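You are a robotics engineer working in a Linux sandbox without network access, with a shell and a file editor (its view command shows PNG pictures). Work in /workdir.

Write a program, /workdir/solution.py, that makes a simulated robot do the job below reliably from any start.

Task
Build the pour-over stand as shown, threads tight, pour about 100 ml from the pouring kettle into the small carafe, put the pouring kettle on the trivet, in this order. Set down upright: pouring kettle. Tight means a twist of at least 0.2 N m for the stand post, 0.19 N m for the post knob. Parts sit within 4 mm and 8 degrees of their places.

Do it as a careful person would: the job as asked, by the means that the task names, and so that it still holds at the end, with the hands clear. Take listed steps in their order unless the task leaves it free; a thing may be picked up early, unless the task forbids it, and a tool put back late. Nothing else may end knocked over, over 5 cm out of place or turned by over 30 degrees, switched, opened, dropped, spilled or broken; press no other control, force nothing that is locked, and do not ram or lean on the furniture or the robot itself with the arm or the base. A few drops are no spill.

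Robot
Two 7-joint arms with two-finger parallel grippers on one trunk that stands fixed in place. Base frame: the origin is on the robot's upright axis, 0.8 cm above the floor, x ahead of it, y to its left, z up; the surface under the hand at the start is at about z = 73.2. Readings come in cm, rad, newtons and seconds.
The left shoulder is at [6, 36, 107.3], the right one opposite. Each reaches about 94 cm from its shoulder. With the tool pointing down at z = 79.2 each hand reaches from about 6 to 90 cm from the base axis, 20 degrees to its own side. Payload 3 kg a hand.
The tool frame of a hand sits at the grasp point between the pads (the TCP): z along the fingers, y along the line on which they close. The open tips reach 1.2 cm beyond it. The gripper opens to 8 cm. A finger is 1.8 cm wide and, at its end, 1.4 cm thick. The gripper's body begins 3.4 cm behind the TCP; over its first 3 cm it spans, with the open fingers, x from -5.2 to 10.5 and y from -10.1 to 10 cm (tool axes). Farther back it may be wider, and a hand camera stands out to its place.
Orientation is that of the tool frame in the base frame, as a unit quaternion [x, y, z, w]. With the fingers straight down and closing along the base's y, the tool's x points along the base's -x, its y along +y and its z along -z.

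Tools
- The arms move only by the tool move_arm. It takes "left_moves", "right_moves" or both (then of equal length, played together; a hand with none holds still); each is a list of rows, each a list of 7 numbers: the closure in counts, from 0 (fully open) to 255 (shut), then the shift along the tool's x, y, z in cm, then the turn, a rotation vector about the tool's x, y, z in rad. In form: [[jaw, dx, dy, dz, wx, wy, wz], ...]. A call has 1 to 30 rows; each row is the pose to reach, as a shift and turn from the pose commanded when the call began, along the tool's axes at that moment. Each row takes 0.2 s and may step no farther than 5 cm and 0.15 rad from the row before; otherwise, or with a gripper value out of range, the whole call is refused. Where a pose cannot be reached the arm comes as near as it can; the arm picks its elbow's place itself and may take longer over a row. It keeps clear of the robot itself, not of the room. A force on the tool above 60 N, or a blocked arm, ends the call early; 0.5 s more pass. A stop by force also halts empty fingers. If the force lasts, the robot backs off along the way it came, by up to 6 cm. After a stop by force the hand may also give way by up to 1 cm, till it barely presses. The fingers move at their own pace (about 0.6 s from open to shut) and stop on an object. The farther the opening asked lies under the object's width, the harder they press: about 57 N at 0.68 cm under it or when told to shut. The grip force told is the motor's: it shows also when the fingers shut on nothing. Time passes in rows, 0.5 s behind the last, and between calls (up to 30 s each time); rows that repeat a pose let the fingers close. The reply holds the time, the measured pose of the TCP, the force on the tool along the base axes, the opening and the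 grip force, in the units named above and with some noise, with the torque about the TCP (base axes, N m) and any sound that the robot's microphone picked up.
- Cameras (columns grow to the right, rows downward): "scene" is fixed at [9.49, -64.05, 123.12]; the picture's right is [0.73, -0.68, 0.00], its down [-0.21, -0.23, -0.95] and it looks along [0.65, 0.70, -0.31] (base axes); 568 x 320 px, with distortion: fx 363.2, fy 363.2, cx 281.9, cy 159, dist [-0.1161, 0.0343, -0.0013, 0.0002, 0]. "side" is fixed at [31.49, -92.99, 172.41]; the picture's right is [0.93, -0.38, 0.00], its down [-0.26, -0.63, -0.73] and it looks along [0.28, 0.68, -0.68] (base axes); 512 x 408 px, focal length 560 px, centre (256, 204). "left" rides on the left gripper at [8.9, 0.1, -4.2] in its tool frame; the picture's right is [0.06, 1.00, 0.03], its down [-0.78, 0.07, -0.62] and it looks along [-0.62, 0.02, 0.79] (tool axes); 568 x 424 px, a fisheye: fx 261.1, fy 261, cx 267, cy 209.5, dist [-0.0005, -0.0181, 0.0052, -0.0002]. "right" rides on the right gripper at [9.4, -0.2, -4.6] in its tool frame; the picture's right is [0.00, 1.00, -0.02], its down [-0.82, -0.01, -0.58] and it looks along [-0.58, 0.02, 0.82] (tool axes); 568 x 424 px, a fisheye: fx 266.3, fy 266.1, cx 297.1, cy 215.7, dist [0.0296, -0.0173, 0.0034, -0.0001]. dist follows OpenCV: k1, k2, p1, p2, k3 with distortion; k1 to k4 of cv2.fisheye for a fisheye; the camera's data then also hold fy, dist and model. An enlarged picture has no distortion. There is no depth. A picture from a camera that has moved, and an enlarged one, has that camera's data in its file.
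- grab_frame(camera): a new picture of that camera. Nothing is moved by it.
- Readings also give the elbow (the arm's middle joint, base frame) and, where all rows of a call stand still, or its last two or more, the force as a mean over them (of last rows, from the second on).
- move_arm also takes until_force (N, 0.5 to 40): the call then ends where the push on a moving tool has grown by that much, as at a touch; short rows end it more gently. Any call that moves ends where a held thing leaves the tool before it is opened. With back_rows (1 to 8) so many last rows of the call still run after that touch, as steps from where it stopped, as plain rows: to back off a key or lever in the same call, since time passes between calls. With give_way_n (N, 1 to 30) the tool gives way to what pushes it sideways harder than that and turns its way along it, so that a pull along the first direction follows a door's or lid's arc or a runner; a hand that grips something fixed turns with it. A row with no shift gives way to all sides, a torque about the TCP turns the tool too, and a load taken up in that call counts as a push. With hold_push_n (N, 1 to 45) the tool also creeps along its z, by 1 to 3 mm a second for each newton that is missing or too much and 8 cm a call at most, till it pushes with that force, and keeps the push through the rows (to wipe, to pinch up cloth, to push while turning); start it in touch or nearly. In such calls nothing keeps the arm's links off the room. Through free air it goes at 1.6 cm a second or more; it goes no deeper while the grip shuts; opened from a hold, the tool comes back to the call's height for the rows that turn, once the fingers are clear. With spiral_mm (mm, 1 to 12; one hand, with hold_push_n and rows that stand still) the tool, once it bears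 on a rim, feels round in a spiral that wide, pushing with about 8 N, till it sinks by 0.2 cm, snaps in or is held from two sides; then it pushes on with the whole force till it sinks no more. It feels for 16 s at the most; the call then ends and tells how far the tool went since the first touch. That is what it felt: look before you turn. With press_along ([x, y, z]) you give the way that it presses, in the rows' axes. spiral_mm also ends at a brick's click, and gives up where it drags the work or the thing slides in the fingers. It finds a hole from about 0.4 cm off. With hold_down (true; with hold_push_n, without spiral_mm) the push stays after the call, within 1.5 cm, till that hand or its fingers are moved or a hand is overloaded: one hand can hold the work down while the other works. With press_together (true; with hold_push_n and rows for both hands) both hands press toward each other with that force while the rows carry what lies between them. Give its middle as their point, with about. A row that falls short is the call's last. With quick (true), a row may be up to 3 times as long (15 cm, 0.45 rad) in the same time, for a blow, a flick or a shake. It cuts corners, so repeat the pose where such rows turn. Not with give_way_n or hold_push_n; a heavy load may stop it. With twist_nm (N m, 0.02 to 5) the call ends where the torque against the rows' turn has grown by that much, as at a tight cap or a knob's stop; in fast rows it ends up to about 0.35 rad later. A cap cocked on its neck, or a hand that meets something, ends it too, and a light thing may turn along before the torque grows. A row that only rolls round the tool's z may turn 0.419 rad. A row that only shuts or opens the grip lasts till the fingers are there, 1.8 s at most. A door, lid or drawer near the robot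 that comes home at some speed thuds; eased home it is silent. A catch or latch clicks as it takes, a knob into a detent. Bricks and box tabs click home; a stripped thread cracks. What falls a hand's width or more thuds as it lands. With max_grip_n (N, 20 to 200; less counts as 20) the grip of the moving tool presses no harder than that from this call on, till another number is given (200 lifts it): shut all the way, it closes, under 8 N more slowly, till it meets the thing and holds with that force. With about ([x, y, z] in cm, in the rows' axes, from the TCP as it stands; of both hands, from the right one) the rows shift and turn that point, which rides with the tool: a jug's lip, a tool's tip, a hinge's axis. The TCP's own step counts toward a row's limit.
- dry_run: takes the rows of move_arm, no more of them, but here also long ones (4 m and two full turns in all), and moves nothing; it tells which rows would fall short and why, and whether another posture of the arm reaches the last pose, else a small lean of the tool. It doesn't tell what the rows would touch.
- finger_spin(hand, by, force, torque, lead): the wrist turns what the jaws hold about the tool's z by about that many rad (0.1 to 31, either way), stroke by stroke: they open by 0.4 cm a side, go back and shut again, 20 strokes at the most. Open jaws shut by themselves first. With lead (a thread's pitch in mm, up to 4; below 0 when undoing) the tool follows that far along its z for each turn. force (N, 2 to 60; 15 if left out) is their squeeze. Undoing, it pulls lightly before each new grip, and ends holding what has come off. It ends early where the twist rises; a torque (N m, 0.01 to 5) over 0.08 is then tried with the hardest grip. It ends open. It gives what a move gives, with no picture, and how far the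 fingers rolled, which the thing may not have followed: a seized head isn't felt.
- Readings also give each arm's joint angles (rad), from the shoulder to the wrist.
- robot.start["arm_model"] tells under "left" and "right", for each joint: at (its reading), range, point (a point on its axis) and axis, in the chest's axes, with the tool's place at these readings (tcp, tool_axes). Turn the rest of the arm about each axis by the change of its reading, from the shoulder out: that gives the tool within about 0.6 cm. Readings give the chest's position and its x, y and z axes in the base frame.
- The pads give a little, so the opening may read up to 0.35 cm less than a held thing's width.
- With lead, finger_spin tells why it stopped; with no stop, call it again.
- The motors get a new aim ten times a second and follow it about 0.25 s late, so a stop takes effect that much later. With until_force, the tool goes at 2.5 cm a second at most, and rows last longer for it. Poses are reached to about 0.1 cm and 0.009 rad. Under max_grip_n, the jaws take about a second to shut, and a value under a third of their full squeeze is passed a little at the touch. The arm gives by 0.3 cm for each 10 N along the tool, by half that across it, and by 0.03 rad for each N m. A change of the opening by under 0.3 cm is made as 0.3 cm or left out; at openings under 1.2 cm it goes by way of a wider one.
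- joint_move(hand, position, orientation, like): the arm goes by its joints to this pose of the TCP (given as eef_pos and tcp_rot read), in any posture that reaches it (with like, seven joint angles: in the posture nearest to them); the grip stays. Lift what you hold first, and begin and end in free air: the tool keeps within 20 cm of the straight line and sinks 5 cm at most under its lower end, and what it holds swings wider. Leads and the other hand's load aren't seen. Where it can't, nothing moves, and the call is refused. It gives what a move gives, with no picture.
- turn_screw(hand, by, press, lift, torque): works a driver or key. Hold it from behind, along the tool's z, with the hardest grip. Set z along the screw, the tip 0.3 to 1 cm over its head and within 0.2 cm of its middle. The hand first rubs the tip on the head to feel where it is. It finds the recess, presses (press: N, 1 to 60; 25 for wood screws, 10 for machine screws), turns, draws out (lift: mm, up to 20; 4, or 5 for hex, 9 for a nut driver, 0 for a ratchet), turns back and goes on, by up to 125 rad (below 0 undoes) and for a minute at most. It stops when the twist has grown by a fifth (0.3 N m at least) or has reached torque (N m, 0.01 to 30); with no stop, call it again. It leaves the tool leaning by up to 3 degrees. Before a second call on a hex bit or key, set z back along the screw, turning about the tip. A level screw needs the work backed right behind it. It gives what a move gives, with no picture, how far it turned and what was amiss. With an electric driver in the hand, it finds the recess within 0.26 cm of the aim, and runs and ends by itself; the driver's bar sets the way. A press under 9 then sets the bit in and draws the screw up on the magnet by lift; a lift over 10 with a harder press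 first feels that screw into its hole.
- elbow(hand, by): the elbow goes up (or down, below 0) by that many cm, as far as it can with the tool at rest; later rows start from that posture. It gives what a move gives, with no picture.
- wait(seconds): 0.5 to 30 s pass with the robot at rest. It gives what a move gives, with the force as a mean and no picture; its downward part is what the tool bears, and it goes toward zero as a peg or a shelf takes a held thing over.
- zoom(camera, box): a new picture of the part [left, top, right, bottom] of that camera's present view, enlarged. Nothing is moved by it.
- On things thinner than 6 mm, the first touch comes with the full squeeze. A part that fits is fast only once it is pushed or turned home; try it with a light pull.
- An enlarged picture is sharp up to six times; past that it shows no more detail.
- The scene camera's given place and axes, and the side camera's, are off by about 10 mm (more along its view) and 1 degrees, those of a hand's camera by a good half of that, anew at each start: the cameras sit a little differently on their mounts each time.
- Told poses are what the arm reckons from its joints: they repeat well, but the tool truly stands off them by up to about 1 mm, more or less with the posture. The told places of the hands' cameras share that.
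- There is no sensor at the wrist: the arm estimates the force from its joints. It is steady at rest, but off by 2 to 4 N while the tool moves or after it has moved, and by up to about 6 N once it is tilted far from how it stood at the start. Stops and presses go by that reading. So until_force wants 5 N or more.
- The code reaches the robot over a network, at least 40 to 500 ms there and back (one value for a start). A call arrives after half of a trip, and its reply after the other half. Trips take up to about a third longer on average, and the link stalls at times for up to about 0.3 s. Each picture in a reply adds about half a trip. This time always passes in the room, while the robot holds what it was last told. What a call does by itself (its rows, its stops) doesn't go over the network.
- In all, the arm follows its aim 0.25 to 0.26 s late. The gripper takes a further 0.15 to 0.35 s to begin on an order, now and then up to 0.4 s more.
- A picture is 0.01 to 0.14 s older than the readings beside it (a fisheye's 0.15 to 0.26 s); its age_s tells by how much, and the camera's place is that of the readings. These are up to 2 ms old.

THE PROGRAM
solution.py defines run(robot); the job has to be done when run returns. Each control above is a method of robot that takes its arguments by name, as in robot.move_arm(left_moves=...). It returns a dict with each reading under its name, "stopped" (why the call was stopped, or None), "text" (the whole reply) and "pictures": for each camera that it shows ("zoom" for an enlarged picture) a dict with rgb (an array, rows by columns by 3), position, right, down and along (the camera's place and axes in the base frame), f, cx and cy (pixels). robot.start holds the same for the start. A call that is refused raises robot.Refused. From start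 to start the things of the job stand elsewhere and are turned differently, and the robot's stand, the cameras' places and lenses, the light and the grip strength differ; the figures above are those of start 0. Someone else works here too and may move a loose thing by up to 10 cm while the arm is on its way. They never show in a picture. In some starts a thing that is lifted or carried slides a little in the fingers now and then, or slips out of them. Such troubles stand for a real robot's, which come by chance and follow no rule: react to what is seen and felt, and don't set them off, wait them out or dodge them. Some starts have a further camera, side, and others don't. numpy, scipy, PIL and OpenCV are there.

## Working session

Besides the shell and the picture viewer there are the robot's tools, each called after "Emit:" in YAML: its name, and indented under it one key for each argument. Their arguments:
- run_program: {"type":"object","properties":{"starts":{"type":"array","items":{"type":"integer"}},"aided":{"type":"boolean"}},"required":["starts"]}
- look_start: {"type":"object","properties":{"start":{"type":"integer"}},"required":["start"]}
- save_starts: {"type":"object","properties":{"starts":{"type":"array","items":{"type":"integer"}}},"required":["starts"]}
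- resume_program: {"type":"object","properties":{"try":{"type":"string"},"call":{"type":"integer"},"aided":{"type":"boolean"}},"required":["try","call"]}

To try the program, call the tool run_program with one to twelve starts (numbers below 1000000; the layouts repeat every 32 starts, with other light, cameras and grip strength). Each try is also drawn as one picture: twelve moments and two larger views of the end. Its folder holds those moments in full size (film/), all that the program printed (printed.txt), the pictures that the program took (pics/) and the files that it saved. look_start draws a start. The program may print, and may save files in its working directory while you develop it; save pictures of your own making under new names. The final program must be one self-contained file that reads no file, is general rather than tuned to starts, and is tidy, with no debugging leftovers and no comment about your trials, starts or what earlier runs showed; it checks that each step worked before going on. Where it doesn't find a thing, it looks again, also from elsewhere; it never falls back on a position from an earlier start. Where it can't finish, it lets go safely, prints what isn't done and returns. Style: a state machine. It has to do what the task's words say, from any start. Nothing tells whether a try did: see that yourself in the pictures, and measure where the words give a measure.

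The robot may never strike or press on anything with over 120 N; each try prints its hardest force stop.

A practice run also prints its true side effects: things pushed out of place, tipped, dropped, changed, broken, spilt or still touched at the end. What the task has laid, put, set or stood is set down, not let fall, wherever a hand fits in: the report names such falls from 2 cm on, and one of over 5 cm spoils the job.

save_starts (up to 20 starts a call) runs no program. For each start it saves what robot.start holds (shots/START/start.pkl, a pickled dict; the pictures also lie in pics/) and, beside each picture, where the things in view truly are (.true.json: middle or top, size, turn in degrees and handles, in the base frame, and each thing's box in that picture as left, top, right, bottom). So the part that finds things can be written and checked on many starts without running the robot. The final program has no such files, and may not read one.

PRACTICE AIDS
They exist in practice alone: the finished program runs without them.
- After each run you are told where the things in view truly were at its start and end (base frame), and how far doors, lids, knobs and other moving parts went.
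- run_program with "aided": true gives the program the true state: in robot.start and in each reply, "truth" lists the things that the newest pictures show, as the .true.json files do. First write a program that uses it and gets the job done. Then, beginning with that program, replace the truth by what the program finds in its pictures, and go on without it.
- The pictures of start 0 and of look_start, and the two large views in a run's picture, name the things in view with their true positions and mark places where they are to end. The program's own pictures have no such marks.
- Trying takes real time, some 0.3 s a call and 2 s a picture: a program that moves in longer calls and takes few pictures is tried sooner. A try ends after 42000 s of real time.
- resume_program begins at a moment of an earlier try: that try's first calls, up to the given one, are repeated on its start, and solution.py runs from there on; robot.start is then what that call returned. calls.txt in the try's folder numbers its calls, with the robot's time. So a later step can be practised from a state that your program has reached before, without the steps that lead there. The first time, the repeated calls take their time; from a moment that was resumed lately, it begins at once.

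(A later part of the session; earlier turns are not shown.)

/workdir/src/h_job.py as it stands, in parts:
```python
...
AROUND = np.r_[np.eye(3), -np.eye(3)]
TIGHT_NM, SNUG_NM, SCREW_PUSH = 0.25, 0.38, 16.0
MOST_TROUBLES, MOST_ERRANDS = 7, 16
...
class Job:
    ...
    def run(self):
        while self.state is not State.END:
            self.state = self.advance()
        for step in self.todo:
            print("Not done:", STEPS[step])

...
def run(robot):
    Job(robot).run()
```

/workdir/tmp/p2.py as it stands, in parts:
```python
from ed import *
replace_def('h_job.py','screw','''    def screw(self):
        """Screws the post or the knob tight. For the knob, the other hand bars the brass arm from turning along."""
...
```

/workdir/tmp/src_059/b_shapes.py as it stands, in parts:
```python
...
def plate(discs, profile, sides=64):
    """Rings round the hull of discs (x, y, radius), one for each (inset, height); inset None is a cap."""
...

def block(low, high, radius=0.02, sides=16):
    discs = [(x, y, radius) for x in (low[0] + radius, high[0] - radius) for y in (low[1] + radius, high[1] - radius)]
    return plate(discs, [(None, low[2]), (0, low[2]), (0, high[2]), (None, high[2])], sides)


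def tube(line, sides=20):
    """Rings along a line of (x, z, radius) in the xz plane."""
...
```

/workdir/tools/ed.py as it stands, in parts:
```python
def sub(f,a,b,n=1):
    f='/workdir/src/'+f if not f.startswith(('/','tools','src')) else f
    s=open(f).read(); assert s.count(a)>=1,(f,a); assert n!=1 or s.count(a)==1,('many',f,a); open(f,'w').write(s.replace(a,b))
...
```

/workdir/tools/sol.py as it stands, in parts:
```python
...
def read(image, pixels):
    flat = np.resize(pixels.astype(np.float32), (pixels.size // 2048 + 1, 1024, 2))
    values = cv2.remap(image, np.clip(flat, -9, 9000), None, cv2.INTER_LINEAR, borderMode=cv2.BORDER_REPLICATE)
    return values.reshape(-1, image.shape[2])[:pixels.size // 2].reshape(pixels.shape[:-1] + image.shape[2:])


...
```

```bash
cd /workdir && PYTHONPATH=tools python - <<'EOF'
from ed import *
sub('b_shapes.py','''def block(low, high, radius=0.02, sides=16):
    discs = [(x, y, radius) for x in (low[0] + radius, high[0] - radius) for y in (low[1] + radius, high[1] - radius)]
    return plate(discs, [(None, low[2]), (0, low[2]), (0, high[2]), (None, high[2])], sides)


''','')
EOF
cat > tools/lint.py <<'EOF'
"""lint.py: unused names, long lines in the final build"""
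import subprocess,re,ast,collections
subprocess.run('python /workdir/tools/build.py out=/workdir/tmp/final.py',shell=True)
s=open('/workdir/tmp/final.py').read(); t=ast.parse(s)
words=collections.Counter(re.findall(r'\w+',s))
loads=collections.Counter(); stores=set()
for n in ast.walk(t):
    if isinstance(n,ast.Name): (loads.update([n.id]) if isinstance(n.ctx,ast.Load) else stores.add(n.id))
    elif isinstance(n,ast.Attribute): (loads.update([n.attr]) if isinstance(n.ctx,ast.Load) else stores.add(n.attr))
    elif isinstance(n,(ast.FunctionDef,ast.ClassDef)): stores.add(n.name)
    elif isinstance(n,ast.alias): stores.add(n.asname or n.name)
print('unused:',sorted(x for x in stores if not loads[x]))
for f in ast.walk(t):
    if isinstance(f,ast.FunctionDef):
        L={n.id for n in ast.walk(f) if isinstance(n,ast.Name) and isinstance(n.ctx,ast.Load)}
        S={n.id for n in ast.walk(f) if isinstance(n,ast.Name) and isinstance(n.ctx,ast.Store)}|{a.arg for a in f.args.args}
        u=S-L-{'_','self'}
        if u: print('  local',f.name,u)
ln=[len(l) for l in s.splitlines()]
print('lines >120:',sum(x>120 for x in ln),'>130:',sum(x>130 for x in ln),'max',max(ln))
print('dev words:',re.findall(r'.*\b(?:dev|DEV|TODO|truth|start \d|run \d)\b.*',s))
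EOF
python tools/lint.py; cat src/g_planner.py
```

```text
2058 lines
unused: ['SCREW_PUSH', '_', '__post_init__', 'aim', 'check', 'let_go', 'park', 'pick', 'plan', 'pull', 'screw', 'survey']
  local likeliest {'score'}
  local contour {'eye'}
  local patches {'eye'}
lines >120: 70 >130: 14 max 136
dev words: []
from f_scene import *


# ---------------------------------------------------------------- planning

BACK_OFF, LIFT, CARRY_HEIGHT, MOST_TILT = 7.0, 4.0, 24.5, np.radians(44)
HARD, FARTHEST_STUD = 5.0, 77.8
SPOUT_TIP = np.array([SPOUT[-1][0], 0, SPOUT[-1][1]])


def strain(clearance, slack):
    """The cost of working with this much room (cm) and joint slack (rad); infinite where there is too little."""
    clearance, slack = np.minimum(clearance, 3) - 0.15, np.minimum(slack, 0.6) - 0.03
    return np.where((clearance > 0) & (slack > 0), 1 / (abs(clearance) + 0.1) + 0.25 / (abs(slack) + 0.02), np.inf)


def rise_over(name):
    """How high above its seat a thing is brought before it is set in."""
    return PARTS[name].thread + PARTS[name].entry + 3.2


class Errand(NamedTuple):
    """Which hand takes which thing and how; stops are the poses in which it may be put down, if not at its seat."""
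    cost: float
    name: str
    hand: Hand
    grasp: np.ndarray
    width: float
    posture: np.ndarray
    stops: np.ndarray


class Planner:
    """Chooses grasps, postures, viewpoints and ways that keep clear of everything."""

    def __init__(self, scene, hands, coming=()):
        self.scene, self.hands, self.coming = scene, hands, coming
        self.shunned, self.chance = [], np.random.default_rng(0)

    def within(self, scene):
        return Planner(scene, self.hands)

    def hand_room(self, tools, gap, but=()):
        """The hand's clearance at these poses; the finger tips may come close to the table."""
        balls = hand_balls(gap)
        height = tools[:, 2, :3] @ balls[:, :3].T + tools[:, 2, 3:] - balls[:, 3] - self.scene.table
        height[:, :-len(PALM)] += 1.5 * (height[:, :-len(PALM)] > 0.2)
        room = height.min(1)
        above = np.flatnonzero(room > 0)
        for some in np.split(above, range(200, len(above), 200)):
            room[some] = np.minimum(room[some], self.scene.clearance(apply(tools[some], balls[:, :3]), balls[:, 3], but))
        return room

    def load_room(self, name, poses, but=()):
        hull = self.scene.shapes[name].hull
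        points = apply(poses, hull[thin_out(hull, 1.6)])
        return np.minimum(points[..., 2].min(1) - self.scene.table, self.scene.clearance(points, 0.3, [name, *but]))

    def other_room(self, hand, middles, radii):
        """For each set of balls, the distance from the other arm and what it holds, now and in its coming postures."""
        other = hand.other
        postures = np.array([other.q, *self.coming])
        theirs, sizes = other.chain.bulk(postures)
        if other.held:
            hull = self.scene.shapes[other.held].hull
            load = apply(other.chain.forward(postures)[0] @ other.hold, hull[thin_out(hull, 6)])
            theirs, sizes = np.concatenate([theirs, load], 1), np.r_[sizes, np.ones(load.shape[1])]
        return np.min([(norm(middles[:, :, None] - balls) - radii[:, None] - sizes).min((1, 2)) for balls in theirs], 0)

    def arm_room(self, hand, q, alone=False):
        """The arm's clearance from the room, from the robot's body and, unless it is alone, from the other arm."""
        middles, radii = hand.chain.bulk(q)
        arm, size = middles[:, :len(FOREARM) + 3], radii[:len(FOREARM) + 3] + 0.5
        room = np.min([self.scene.clearance(arm, size), (arm[..., 2] - size).min(1) - self.scene.table,
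                       (box_distance(middles[:, 2:], [-20, -44, 0], [15, 44, 118]) - radii[2:]).min(1)], 0)
        return room if alone else np.minimum(room, self.other_room(hand, middles, radii) / 2)

    def reach(self, hand, tools, gap, but=(), rise=0.0, back=0.0, alone=True, leeway=0.0):
        """Costs and postures (tools, tries) of being at these poses, with a way up and a way back from each.
        The leeway is how much of the margin round the arm and hand may be used up."""
        legs = [shift(z=up * share) @ tools @ shift(z=-out * share)
                for up, out in ((rise, 0), (0, back)) if up or out for share in (0.4, 1)]
        room = np.full(len(tools), np.inf)
        for leg in [tools, *legs]:
            room[room > 0.15] = np.minimum(room[room > 0.15], self.hand_room(leg[room > 0.15], gap, but) + leeway)
        near = (room > 0.15) & (norm(apply(tools, [0, 0, -21]) - hand.chain.points[0]) < 82)
        cost, postures = np.full((len(tools), 6), np.inf), np.zeros((len(tools), 6, 7))
        if near.any():
            postures[near], slack = hand.chain.solve(tools[near])
            i, k = np.nonzero(slack > 0.03)
            i, slack = np.flatnonzero(near)[i], slack[i, k]
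            if len(i):
                q = postures[i, k]
                arm_room = self.arm_room(hand, q, alone)
                for leg in legs[1::2]:
                    then, its_slack = hand.chain.track(q, leg[i], 5)
                    slack, arm_room = np.minimum(slack, its_slack), np.minimum(arm_room, self.arm_room(hand, then, alone))
                twist = 0.15 * abs(q[:, [2, 4]]).sum(1) + 0.03 * norm(q - hand.q)
                cost[i, k] = strain(np.minimum(room[i], arm_room + leeway), slack) + twist
        return cost, postures

    def dislike(self, name):
        """What each grasp of a thing costs against the best one; infinite where the open hand would touch the thing."""
        part = PARTS[name]
        balls = np.array([hand_balls(opening) for opening in part.openings])
        room = (self.scene.shapes[name].distance(apply(part.grasps, balls[..., :3])) - balls[..., 3]).min(1)
        cost = 1.2 * norm(part.grasps[:, :3, 2] - part.grasps[0, :3, 2]) * (name != "kettle")
        if not part.round:  # held by one end, a thing sags between pads that close across its length
            cost += (9 + 12 * len(self.shunned)) * part.grasps[:, 1, 1] ** 2 * part.for_seat
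        return np.where(room > -0.2, cost, np.inf)

    def handle(self, hand, name, poses, grasps, placing, leeway=0.0):
        """Costs and postures (grasps, poses, tries) of taking a thing up from these poses, or of setting it down there."""
        part = PARTS[name]
        tools = (poses @ grasps[:, None]).reshape(-1, 4, 4)
        but, rise = ([name, part.parent], rise_over(name)) if placing else ([name], LIFT)
        cost, postures = self.reach(hand, tools, part.openings.max(), but, rise, BACK_OFF, leeway=leeway)
        return cost.reshape(len(grasps), len(poses), 6), postures.reshape(len(grasps), len(poses), 6, 7)

    def pouring(self, yaws, tilt):
        """The kettle's poses at this tilt, with the spout's tip near the dripper's middle and the spout 1 cm off its rim."""
        tilted = shift(-0.7) @ turn(y=tilt) @ pose(-SPOUT_TIP)
        points = apply(tilted, self.scene.shapes["kettle"].surface[::5])
        outside = np.maximum(norm(points[:, :2]) - self.scene.shapes["dripper"].high[0], 0)
        height = np.max(np.sqrt(1 - outside[outside < 1] ** 2) - points[outside < 1, 2], initial=2.0)
        return pose(place(self.scene.seat("dripper")) + UP * (DRIPPER_TOP + height)) @ turn(z=yaws) @ tilted

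    def level_ways(self, hand, postures, starts, grasps, goals, pour, extra=0.0):
        """The best way to carry the kettle upright from one of the starts to one of the goals, and to pour or let go.
        Gives its cost, the numbers of its start and goal, and the tool's poses up to a place over the goal."""
        s, g, long_way = (v.ravel() for v in np.mgrid[:len(starts), :len(goals), :2])
        swing = wrap(yaw_of(goals[g]) - yaw_of(starts[s]))
        swing -= 2 * np.pi * np.sign(swing) * long_way
        s, g, swing = s[abs(swing) < 4.5], g[abs(swing) < 4.5], swing[abs(swing) < 4.5]
        first = shift(z=np.maximum(self.scene.table + LIFT - starts[s, 2, 3], 0)) @ starts[s] @ grasps[s]
        last = shift(z=0.0 if pour else LIFT) @ goals[g] @ grasps[s]
        high = [shift(z=self.scene.table + CARRY_HEIGHT - (end @ inverse(grasps[s]))[:, 2, 3]) @ end for end in (first, last)]
        high = [pose(unit((hand.chain.points[0] - place(top)) * [1, 1, 0]) * abs(top - end)[:, 2, 3:] * 0.25) @ top
                for top, end in zip(high, (first, last))]
        unturned = pose(place(high[1])) @ turn(z=-swing) @ pose(rotation=high[1][:, :3, :3])
        way = [blend(first, high[0], share) for share in np.linspace(0, 1, 5)]
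        for share in np.linspace(0, 1, 13)[1:]:
            between = blend(high[0], unturned, share)
            way.append(pose(place(between)) @ turn(z=swing * share) @ pose(rotation=between[:, :3, :3]))
        way += [blend(high[1], last, share) for share in np.linspace(0, 1, 5)[1:]]
        if pour:
            tail = [self.pouring(yaw_of(goals[g]), tilt) @ grasps[s] for tilt in np.linspace(0, MOST_TILT, 6)[1:]]
        else:
            tail = [goals[g] @ grasps[s] @ shift(z=-BACK_OFF * share) for share in (0, 0.5, 1)]
        tools = np.stack(way + tail, 1)
        q, slack = np.tile(postures[s, None], (1, tools.shape[1], 1)), np.ones(len(s))
        for k in range(tools.shape[1]):
            live = slack > 0.03
            if live.any():
                q[live, k], now = hand.chain.track(q[live, k - 1], tools[live, k], 3)
                slack[live] = np.minimum(slack[live], now)
        effort = 0.08 * norm(np.diff(q, axis=1)).sum(1) + np.broadcast_to(extra, (len(starts), len(goals)))[s, g]
        hope, best = strain(3, slack) + effort, (np.inf, 0, 0, None)
        for i in np.argsort(hope)[:250]:
            if hope[i] + 0.3 < best[0]:
                loads = tools[i] @ inverse(grasps[s[i]])
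                room = min(self.hand_room(tools[i], PARTS["kettle"].openings.max(), ["kettle"]).min(),
                           self.load_room("kettle", loads[:len(way) - 4 * pour]).min(), self.arm_room(hand, q[i], True).min(),
                           self.load_room("kettle", loads, ["dripper"]).min() if pour else 3)
                if (cost := strain(room, slack[i]) + effort[i]) < best[0]:
                    best = cost, s[i], g[i], tools[i, :len(way)]
        return best

    def goals(self, name, pour):
        """The poses in which a thing may be brought to its place."""
        if pour:
            return self.pouring(np.arange(24) * np.pi / 12, 0.0)
        return shift(z=PARTS[name].thread) @ self.scene.seat(name) @ all_round(1 if name == "brass arm" else 24)

    def taking(self, name):
        """Costs and postures (hands, grasps, turns, tries) of taking a thing up from where it is."""
        poses = self.scene.poses[name] @ all_round(24 if PARTS[name].round else 1)
        cost, postures = map(np.array, zip(*(self.handle(hand, name, poses, PARTS[name].grasps, False) for hand in self.hands)))
        for hand, posture in self.shunned:
            cost[self.hands.index(hand)] += 3.0 * (norm(postures[self.hands.index(hand)] - posture) < 0.6)
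        caught = self.load_room(name, shift(z=[2.5, 4, 5.5, 7]) @ poses[0], self.scene.built).min() < 0.3
        return cost + self.dislike(name)[:, None, None] + HARD * caught, postures

    def setting(self, name, places, final):
        """The costs (hands, grasps, places) of setting a thing down, in the best of each place's turns."""
        usable = PARTS[name].for_seat | (not final)
        cost = np.full((2, len(usable), len(places)), np.inf)
        for its_cost, hand in zip(cost, self.hands):
            tries = self.handle(hand, name, places.reshape(-1, 4, 4), PARTS[name].grasps[usable], final)[0]
            its_cost[usable] = tries.reshape(usable.sum(), *places.shape[:2], 6).min((2, 3))
        return cost

    def transfers(self, name, taking, places, extra, final, pour=False):
        """For each hand, the cheapest errand that brings a thing to one of the places, which have these extra costs."""
        part, at, errands = PARTS[name], self.scene.poses[name], []
        setting = [None] * 2 if name == "kettle" else self.setting(name, places, final)
        for hand, cost, postures, then in zip(self.hands, *taking, setting):
            cost = np.where((part.for_seat | (not final))[:, None, None], cost, np.inf)
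            if not np.isfinite(cost).any() or not len(places):
                continue
            if name == "kettle":
                g, t, k = np.unravel_index(np.argsort(cost, None), cost.shape)
                unlike = np.sort(np.unique(np.c_[g, np.round(postures[g, t, k] / 2)], axis=0, return_index=True)[1])
                g, t, k = (v[unlike][np.isfinite(cost[g, t, k][unlike])][:20] for v in (g, t, k))
                total, i, goal, _ = self.level_ways(hand, postures[g, t, k], np.tile(at, (len(g), 1, 1)), part.grasps[g],
                                                    places[:, 0], pour, cost[g, t, k, None] + extra)
                g, t, k = g[i], t[i], k[i]
            else:
                totals = cost[..., None] + (then + extra)[:, None, None]
                total, (g, t, k, goal) = totals.min(), np.unravel_index(totals.argmin(), totals.shape)
            grasp = all_round(cost.shape[1])[t] @ part.grasps[g]
            errands.append(Errand(total, name, hand, grasp, part.widths[g], postures[g, t, k], None if final else places[goal]))
        return errands

    def errands(self, name, pour=False, aside=False, away_from=None):
        """Ways to bring a thing to its seat, or to a place on the table from where that will be easier."""
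        later, taking = self.within(self.scene.foreseen(name)), self.taking(name)
        goals = later.goals(name, pour)[:, None]
        errands = [] if aside else self.transfers(name, taking, goals, 0.0, True, pour)
        if np.isfinite(taking[0]).any() and all(errand.cost > 8 for errand in errands) and not later.scene.is_seated(name):
            places = self.scene.free_places(name)
            there, finish = later.setting(name, places, False), later.setting(name, goals[::3], True).min(2)
            for _ in range(2):
                onward = (there + (self.dislike(name) + finish)[..., None]).min((0, 1)) + 3
                finish = np.minimum(finish, (there + onward).min(2, initial=np.inf))
            if away_from:
                hull = apply(self.scene.poses[away_from], self.scene.shapes[away_from].hull)
                onward += 20 * ramp(norm(place(places[:, :1]) - hull).min(1), 18, 8) ** 2
            errands += self.transfers(name, taking, places, onward, False)
        return [errand for errand in errands if np.isfinite(errand.cost)]

    def pulls(self, loose):
        """Where the arms would hardly reach over the built stand: ways to draw the bare base nearer, or to make room for that."""
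        scene, stud = self.scene, self.scene.seat("post")
        hand = min(self.hands, key=lambda hand: norm(hand.chain.points[0] - place(stud)))
        way, askew = (hand.chain.points[0] - place(stud)) * [1, 1, 0], np.linspace(-0.6, 0.6, 7)
        if norm(way) < FARTHEST_STUD or len(scene.built) > 1:
            return []
        steps = apply(turn(z=askew), unit(way)) * np.minimum((norm(way) - FARTHEST_STUD + 1) / np.cos(askew), 4.4)[:, None]
        goals = frame(place(stud) + steps, UP, 11 * stud[:3, 0] - steps) @ inverse(PARTS["post"].seat)
        hulls = apply(goals, scene.shapes["base"].hull)
        best = np.argmax(sum(np.minimum(scene.clearance(hulls, 0, ["base", *but]), 1) for but in ((), loose)) - 0.2 * abs(askew))
        for other in loose:
            if scene.shapes[other].distance(apply(inverse(scene.poses[other]), hulls[best])).min() < 0.4:
                if asides := self.errands(other, False, True, "base"):
                    return asides
        cost, postures = self.reach(hand, scene.poses["base"] @ STUD.grasps, STUD.openings[0], ["base"], back=BACK_OFF)
        return [Errand(cost[g, k], "base", hand, STUD.grasps[g], STUD.widths[g], postures[g, k], goals[[best]])
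                for g, k in np.argwhere(np.isfinite(cost))]

    def hardship(self, name, scene):
        return self.within(scene).taking(name)[0].min()

    def next_errand(self, name, pour):
        """What to do next for this thing's step. A thing that the stand would shut in, or one in the way, is set aside first."""
        scene = self.scene
        loose = [other for other in PARTS if other not in scene.built and other != "kettle"]

        def shut_in(other):
            bare = scene.without(*(each for each in loose if each != other))
            then = self.hardship(other, bare.foreseen(other))
            return then > HARD and self.hardship(other, bare) < then - 2

        if pulls := self.pulls(loose):
            return min(pulls, key=lambda errand: errand.cost)
        for wanted in [other for other in [*loose, "kettle"] if other != name and shut_in(other)] + [name]:
            errands, hardship = self.errands(wanted, pour, wanted != name), self.hardship(wanted, scene)
            if hardship > HARD and not scene.is_seated(wanted):
                others = [other for other in loose if other != wanted]
                for group in [*combinations(others, 1), *combinations(others, 2)]:
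                    if self.hardship(wanted, scene.without(*group)) < hardship - 2:
                        if asides := sum((self.errands(other, False, True, wanted) for other in group), []):
                            errands = asides
                            break
            if errands:
                self.last_cost = min(errand.cost for errand in errands)  # DEV
                return min(errands, key=lambda errand: errand.cost)
        raise Trouble(f"no way was found to take the {name}", name)

    def cheapest(self, cost, postures, tools, purpose):
        if not np.isfinite(cost).any():
            raise Trouble(f"no way was found to {purpose}")
        i, k = np.unravel_index(cost.argmin(), cost.shape)
        self.last_cost = cost[i, k]  # DEV
        return tools[i], postures[i, k]

    def detour(self, hand, cost, postures):
        """An extra cost for each possible posture to which the straight way is barred."""
        extra, possible = np.zeros(cost.shape), np.isfinite(cost)
        if possible.any():
            room = [self.arm_room(hand, hand.q + (postures[possible] - hand.q) * share) for share in (0.3, 0.5, 0.7, 0.85)]
            extra[possible] = 2 * ramp(np.min(room, 0), 4, -2)
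        return extra

    def viewpoint(self, hand, target, distances, slopes, earlier=(), subject=()):
        """A tool pose and posture from which the camera sees the target freely, away from the earlier eyes."""
        far, slope, bearing, roll = (v.ravel() for v in np.meshgrid(
            distances, np.radians(slopes), np.arange(18) * np.pi / 9, np.arange(4) * np.pi / 2))
        gaze = slanting(bearing, slope)
        eyes = target - gaze * far[:, None]
        tools = frame(eyes, gaze, UP) @ turn(z=roll) @ turn(y=0.4) @ pose(-place(hand.camera.mount))
        cost, postures = self.reach(hand, tools, 8, alone=False)
        lines = target + (eyes - target)[:, None] * np.linspace(0.15, 0.8, 14)[:, None]
        sight = np.minimum(self.scene.clearance(lines, 0, subject), self.other_room(hand, lines, np.zeros(1)) + 2)
        cost += 3 * ramp(sight, 4.5, 1)[:, None]
        for eye in earlier:
            cost += 2 * ramp(norm(unit(eye - target) + gaze), 0.6, 0)[:, None]
        return self.cheapest(cost + self.detour(hand, cost, postures), postures, tools, "look at the work")

    def level_view(self, hand, yaw):
        """The pose and posture in which a hand watches the carafe while the other one pours."""
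        pourer = hand.other
        coming = [pourer.q]
        for tilt in np.linspace(0, MOST_TILT + 0.1, 4)[1:]:
            coming.append(pourer.chain.track(coming[-1][None], self.pouring([yaw], tilt) @ inverse(pourer.hold))[0][0])
        middle = place(self.scene.poses["carafe"]) + 4 * UP
        return Planner(self.scene, self.hands, coming[2:]).viewpoint(hand, middle, [27, 36], [17, 25], (), self.scene.built[:3])

    def backstop(self, hand):
        """A pose in which shut fingers bar the brass arm's ring from turning, clear of the other hand as it spins."""
        angles = np.meshgrid([52, 60, 68, *range(75, 136, 15)], [3, 15, 27], [-15, 15, *range(-90, 91, 30)])
        bearing, slope, roll = np.radians(angles).reshape(3, -1)
        tools, ahead = frame(0 * UP, slanting(bearing, slope), -UP) @ turn(z=roll), heading(bearing)
        corners = apply(tools, [(x, y, 1.2) for x in (-0.7, 0.7) for y in (-1.3, 1.3)])
        tools = self.scene.seat("brass arm") @ pose(
            [SPAN, 0, 0.3] - ahead * (3.4 + np.sum(corners * ahead[:, None], -1).max(1))[:, None]
            - UP * corners[..., 2].mean(1)[:, None] * 0.5) @ tools
        balls = np.r_[PALM, HAND_BULK[:3]]
        middles = apply(inverse(hand.other.tool) @ tools, balls[:, :3])
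        swept = np.min([np.maximum(norm(middles[..., :2]) - radius, middles[..., 2] - depth) - balls[:, 3]
                        for radius, depth in ((11.2, -2.2), (4.8, 1.7))], (0, 2))
        cost, postures = self.reach(hand, tools, 0, ["brass arm"], back=BACK_OFF, alone=False)
        cost += (strain(swept + 1, 1) + abs(bearing - 1.77) + 0.5 * abs(roll))[:, None] + self.detour(hand, cost, postures)
        return self.cheapest(cost, postures, tools, "steady the brass arm")

    def route(self, hand, goal):
        """Postures that lead to the goal posture by straight moves of the joints, through free air."""
        chain, ends = hand.chain, np.array([hand.q, goal])
        tools = chain.forward(ends)[0]
        inward = unit(([25, 0, 0] + 0.5 * chain.points[0] - place(tools)) * [1, 1, 0])
        nodes = [ends, [(turned, -0.3, 0, 1.8, 0, 1.5, ends[:, 6].mean()) for turned in (-0.5, 0, 0.5)]]
        for offset in (UP + 0.1 * inward, UP + inward, 0.3 * UP + inward, 0.5 * UP - tools[:, :3, 2]):
            q = ends
            for far in (6, 13, 20, 28):
                q, slack = chain.track(q, pose(unit(offset) * far) @ tools, 5)
                nodes.append(q[slack > 0.03])
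        nodes.append(np.linspace(*ends, 60) + self.chance.normal(0, 0.4, (60, 7)))
        nodes = np.concatenate(nodes)

        def room(q):
            poses = chain.forward(q)[0]
            least = np.minimum(self.hand_room(poses, hand.gap), self.arm_room(hand, q))
            return np.minimum(least, self.load_room(hand.held, poses @ hand.hold)) if hand.held else least

        def risk(a, b):
            length = abs(a - b) @ [70, 70, 50, 55, 25, 25, 12] + 1e-6
            q = a + (b - a) * np.linspace(0, 1, int(length / 3) + 3)[:, None]
            if room(q[2::4]).min() < -1:
                return np.inf
            free, low = room(q), ramp(chain.forward(q)[0][:, 2, 3] - self.scene.table, 16, 8)
            if free.min() < min(1.0, free[0] - 0.1, free[-1] - 0.1):
                return np.inf
            return length * np.mean(0.12 * np.maximum(3.5 - free, 0) ** 2 + 0.1 * low)

        nodes = nodes[(room(nodes) > 1.0) & (chain.slack(nodes) > 0.03) | (np.arange(len(nodes)) < 2)]
        spots = place(chain.forward(nodes)[0])
        cost, known = 1.2 + 2 * norm(nodes[:, None] - nodes) + 0.04 * norm(spots[:, None] - spots), set()
        while True:
            before = csgraph.dijkstra(cost, indices=0, return_predecessors=True)[1]
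            if before[1] < 0:
                raise Trouble(f"no free way was found for the {hand.side} arm")
            path = [1]
            while path[0]:
                path.insert(0, before[path[0]])
            unknown = [(a, b) for a, b in zip(path, path[1:]) if (a, b) not in known]
            if not unknown:
                return nodes[path]
            for a, b in unknown:
                cost[a, b] += risk(nodes[a], nodes[b])
                known.add((a, b))
```

```bash
cd /workdir && PYTHONPATH=tools python - <<'EOF'
from ed import *
sub('h_job.py','TIGHT_NM, SNUG_NM, SCREW_PUSH = 0.25, 0.38, 16.0','TIGHT_NM, SNUG_NM = 0.25, 0.38')
EOF
cat src/z_dev.py; grep -n "def likeliest" -A16 src/d_vision.py
```

```text
# dev only: recorder, log and resume
import pickle, time, sys, os, traceback
np.set_printoptions(suppress=True, precision=2, linewidth=200)
TN = {'cork pad':'cork pad','carafe':'small carafe','brass arm':'brass arm','dripper':'cone dripper','post':'stand post','knob':'post knob','kettle':'pouring kettle','trivet':'trivet','base':'stand base'}
class D: log = None; rec = None; job = None; truth = {}; calls = 0; pic = -1; t = 0
def truth_error(name, at):
    t = D.truth.get(TN.get(name))
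    return None if t is None else apply(at, D.job.scene.shapes[name].middle) - t['centre']
def dev(tag, **k):
    if D.log is None: return
    pickle.dump(('dev', tag, dict(k), D.pic), D.rec)
    if 'at' in k: k['err'] = truth_error(k['name'], k.pop('at'))
    print('   ', tag, 'p%d' % D.pic, *[f'{n}={np.round(v, 2) if isinstance(v, (float, np.ndarray, list)) else v}'.replace('name=', '') for n, v in k.items() if v is not None], file=D.log, flush=True)
class Recorder:
    def __init__(s, robot): s.robot, s.start, s.Refused = robot, robot.start, robot.Refused
    def __getattr__(s, name):
        def call(**k):
            try: r = getattr(s.robot, name)(**k)
            except s.Refused as e: print('    REFUSED', name, e, file=D.log, flush=True); raise
            D.calls += 1; t0 = D.t; D.t = r.get('time_s', D.t); q = {a: b for a, b in r.items() if a != 'pictures'}
            for c, p in (r.get('pictures') or {}).items():
                D.pic += 1; D.truth = {t['name']: t for t in r.get('truth') or [] if 'centre' in t}
                h = D.job.hands[k['camera'] == 'right']; j = D.job
                pickle.dump(('pic', dict(p, rgb=cv2.imencode('.png', p['rgb'])[1]), dict(side=h.side, gap=h.gap, told=h.camera.told, mount=h.camera.mount, state=j.state.name, step=j.todo[:1], poses=dict(j.scene.poses), built=list(j.scene.built), held=j.hand.held, hold=j.hand.hold, tool=j.hand.tool, truth=D.truth), D.pic), D.rec)
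            pickle.dump(('call', name, k, q), D.rec); D.rec.flush()
            odd = {a: b for a, b in q.items() if 'out of reach' in a or 'stops so far' in a or 'sound' in a or 'heard' in a or a == 'fingers rolled'}
            if name == 'joint_move':
                e = abs(np.array(r[k['hand'] + '_joint angles']) - k['like']).max()
                if e > 0.25: odd['posture off'] = round(e, 2)
            if odd or (r.get('stopped') and 'as much as was asked' not in r['stopped'] and 'torque grew' not in r['stopped']): print('    !', name, k.get('by', ''), (r.get('stopped') or '')[:130], odd, file=D.log, flush=True)
            return r
        return call
def snapshot(job):
    return dict(job={k: v for k, v in vars(job).items() if k not in ('robot', 'scene', 'hands', 'planner', 'finger_pictures', 'hand', 'shunned', 'empty', 'state', 'advance')}, state=job.state.name, hand=job.hands.index(job.hand),
                scene={k: v for k, v in vars(job.scene).items() if k != 'shapes'}, hands=[({k: v for k, v in vars(h).items() if k not in ('robot', 'chain', 'camera', 'reply', 'other')}, h.camera.mount, None) for h in job.hands])
def restore(job, s):
    vars(job).update(s['job']); vars(job.scene).update(s['scene']); job.state = State[s['state']]; job.hand = job.hands[s['hand']]
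    for h, (v, m, c) in zip(job.hands, s['hands']): vars(h).update(v); h.camera.mount = m
def records(run):
    with open(f'/workdir/runs/{run}/rec.pkl', 'rb') as f:
        while True:
            try: yield pickle.load(f)
            except Exception: return
def run(robot):
    D.log, D.rec = open('log.txt', 'w'), open('rec.pkl', 'wb'); rb = Recorder(robot); snap = None; D.t = robot.start['time_s']
    if D.t > 0:
        for r in [r for run in OPT['resume'].split(',') for r in records(run) if r[0] in ('start', 'snap')]:
            if r[0] == 'start': rb.start = r[1]
            if r[0] == 'snap' and r[1] <= D.t + 0.05 and (snap is None or r[1] > snap[1]): snap = r
    pickle.dump(('start', rb.start), D.rec)
    job = D.job = Job(rb)
    if snap: restore(job, snap[2]); D.calls = snap[3]; [h.note(robot.start) for h in job.hands]
    advance = job.advance
    def traced():
        pickle.dump(('snap', D.t, snapshot(job), D.calls), D.rec)
        D.bad = getattr(D, 'bad', 0) + (job.state is State.RECOVER)
        if D.bad > int(OPT.get('bad', 5)) or D.t > 1900 or OPT.get('until', '').replace('-', ' ') in (job.state.name, *job.todo[:1]): job.todo = []; return State.END
        print(job.state.name, job.todo[:1], job.hand.side, 'via' * (job.stops is not None), 'call', D.calls, 't', D.t, 'cpu %.0f' % time.process_time(), 'cost %.1f' % getattr(job.planner, 'last_cost', 0), file=D.log, flush=True)
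        n = job.troubles; s = advance()
        return s
    job.advance = traced
    class Tee:
        def write(s, t): out.write(t); D.log.write(t)
        def flush(s): out.flush(); D.log.flush()
    out, sys.stdout = sys.stdout, Tee()
    if 'exp' in OPT: exec(open('/workdir/tmp/' + OPT['exp']).read(), globals()); job.run = lambda: exp(job)
    try: job.run(); print('poured %.0f' % job.poured, 'cpu %.0f' % time.process_time())
    except Exception: print(traceback.format_exc()[-900:])
    finally: sys.stdout = out; D.log.close(); D.rec.close()
213:def likeliest(shape, poses, offsets, pictures, count):
214-    """Of the poses, each shifted by the best of the offsets, those whose contours meet the most edges."""
215-    scores = np.zeros((len(poses), len(offsets)))
216-    for score, at in zip(scores, poses):
217-        for picture in pictures:
218-            points, tangents, weight = shape.contour(apply(inverse(at), picture.eye))
219-            points, tangents = apply(at, points), tangents @ at[:3, :3].T
220-            seen = np.flatnonzero(picture.shows(points))[::len(points) // 200 + 1]
221-            if len(seen) > 8:
222-                score += picture.edginess(points[seen] + offsets[:, None], tangents[seen], 0.3) @ weight[seen] / weight[seen].sum()
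223-    best = np.argsort(-scores.max(1))[:count]
224-    return pose(offsets[scores[best].argmax(1)]) @ poses[best]
225-
226-
227-def support(shape, at, pictures, covers=()):
228-    """The shares of the shape's contours and of its tones that the pictures bear out, or None if it is out of sight."""
229-    met, whole, toned = 0, 0, []
```

```bash
cd /workdir && sed -i 's/D.t > 1900/D.t > 2600/' src/z_dev.py && python tools/build.py dev bad=9 && cp -r src tmp/src_062
```

```text
2150 lines
```

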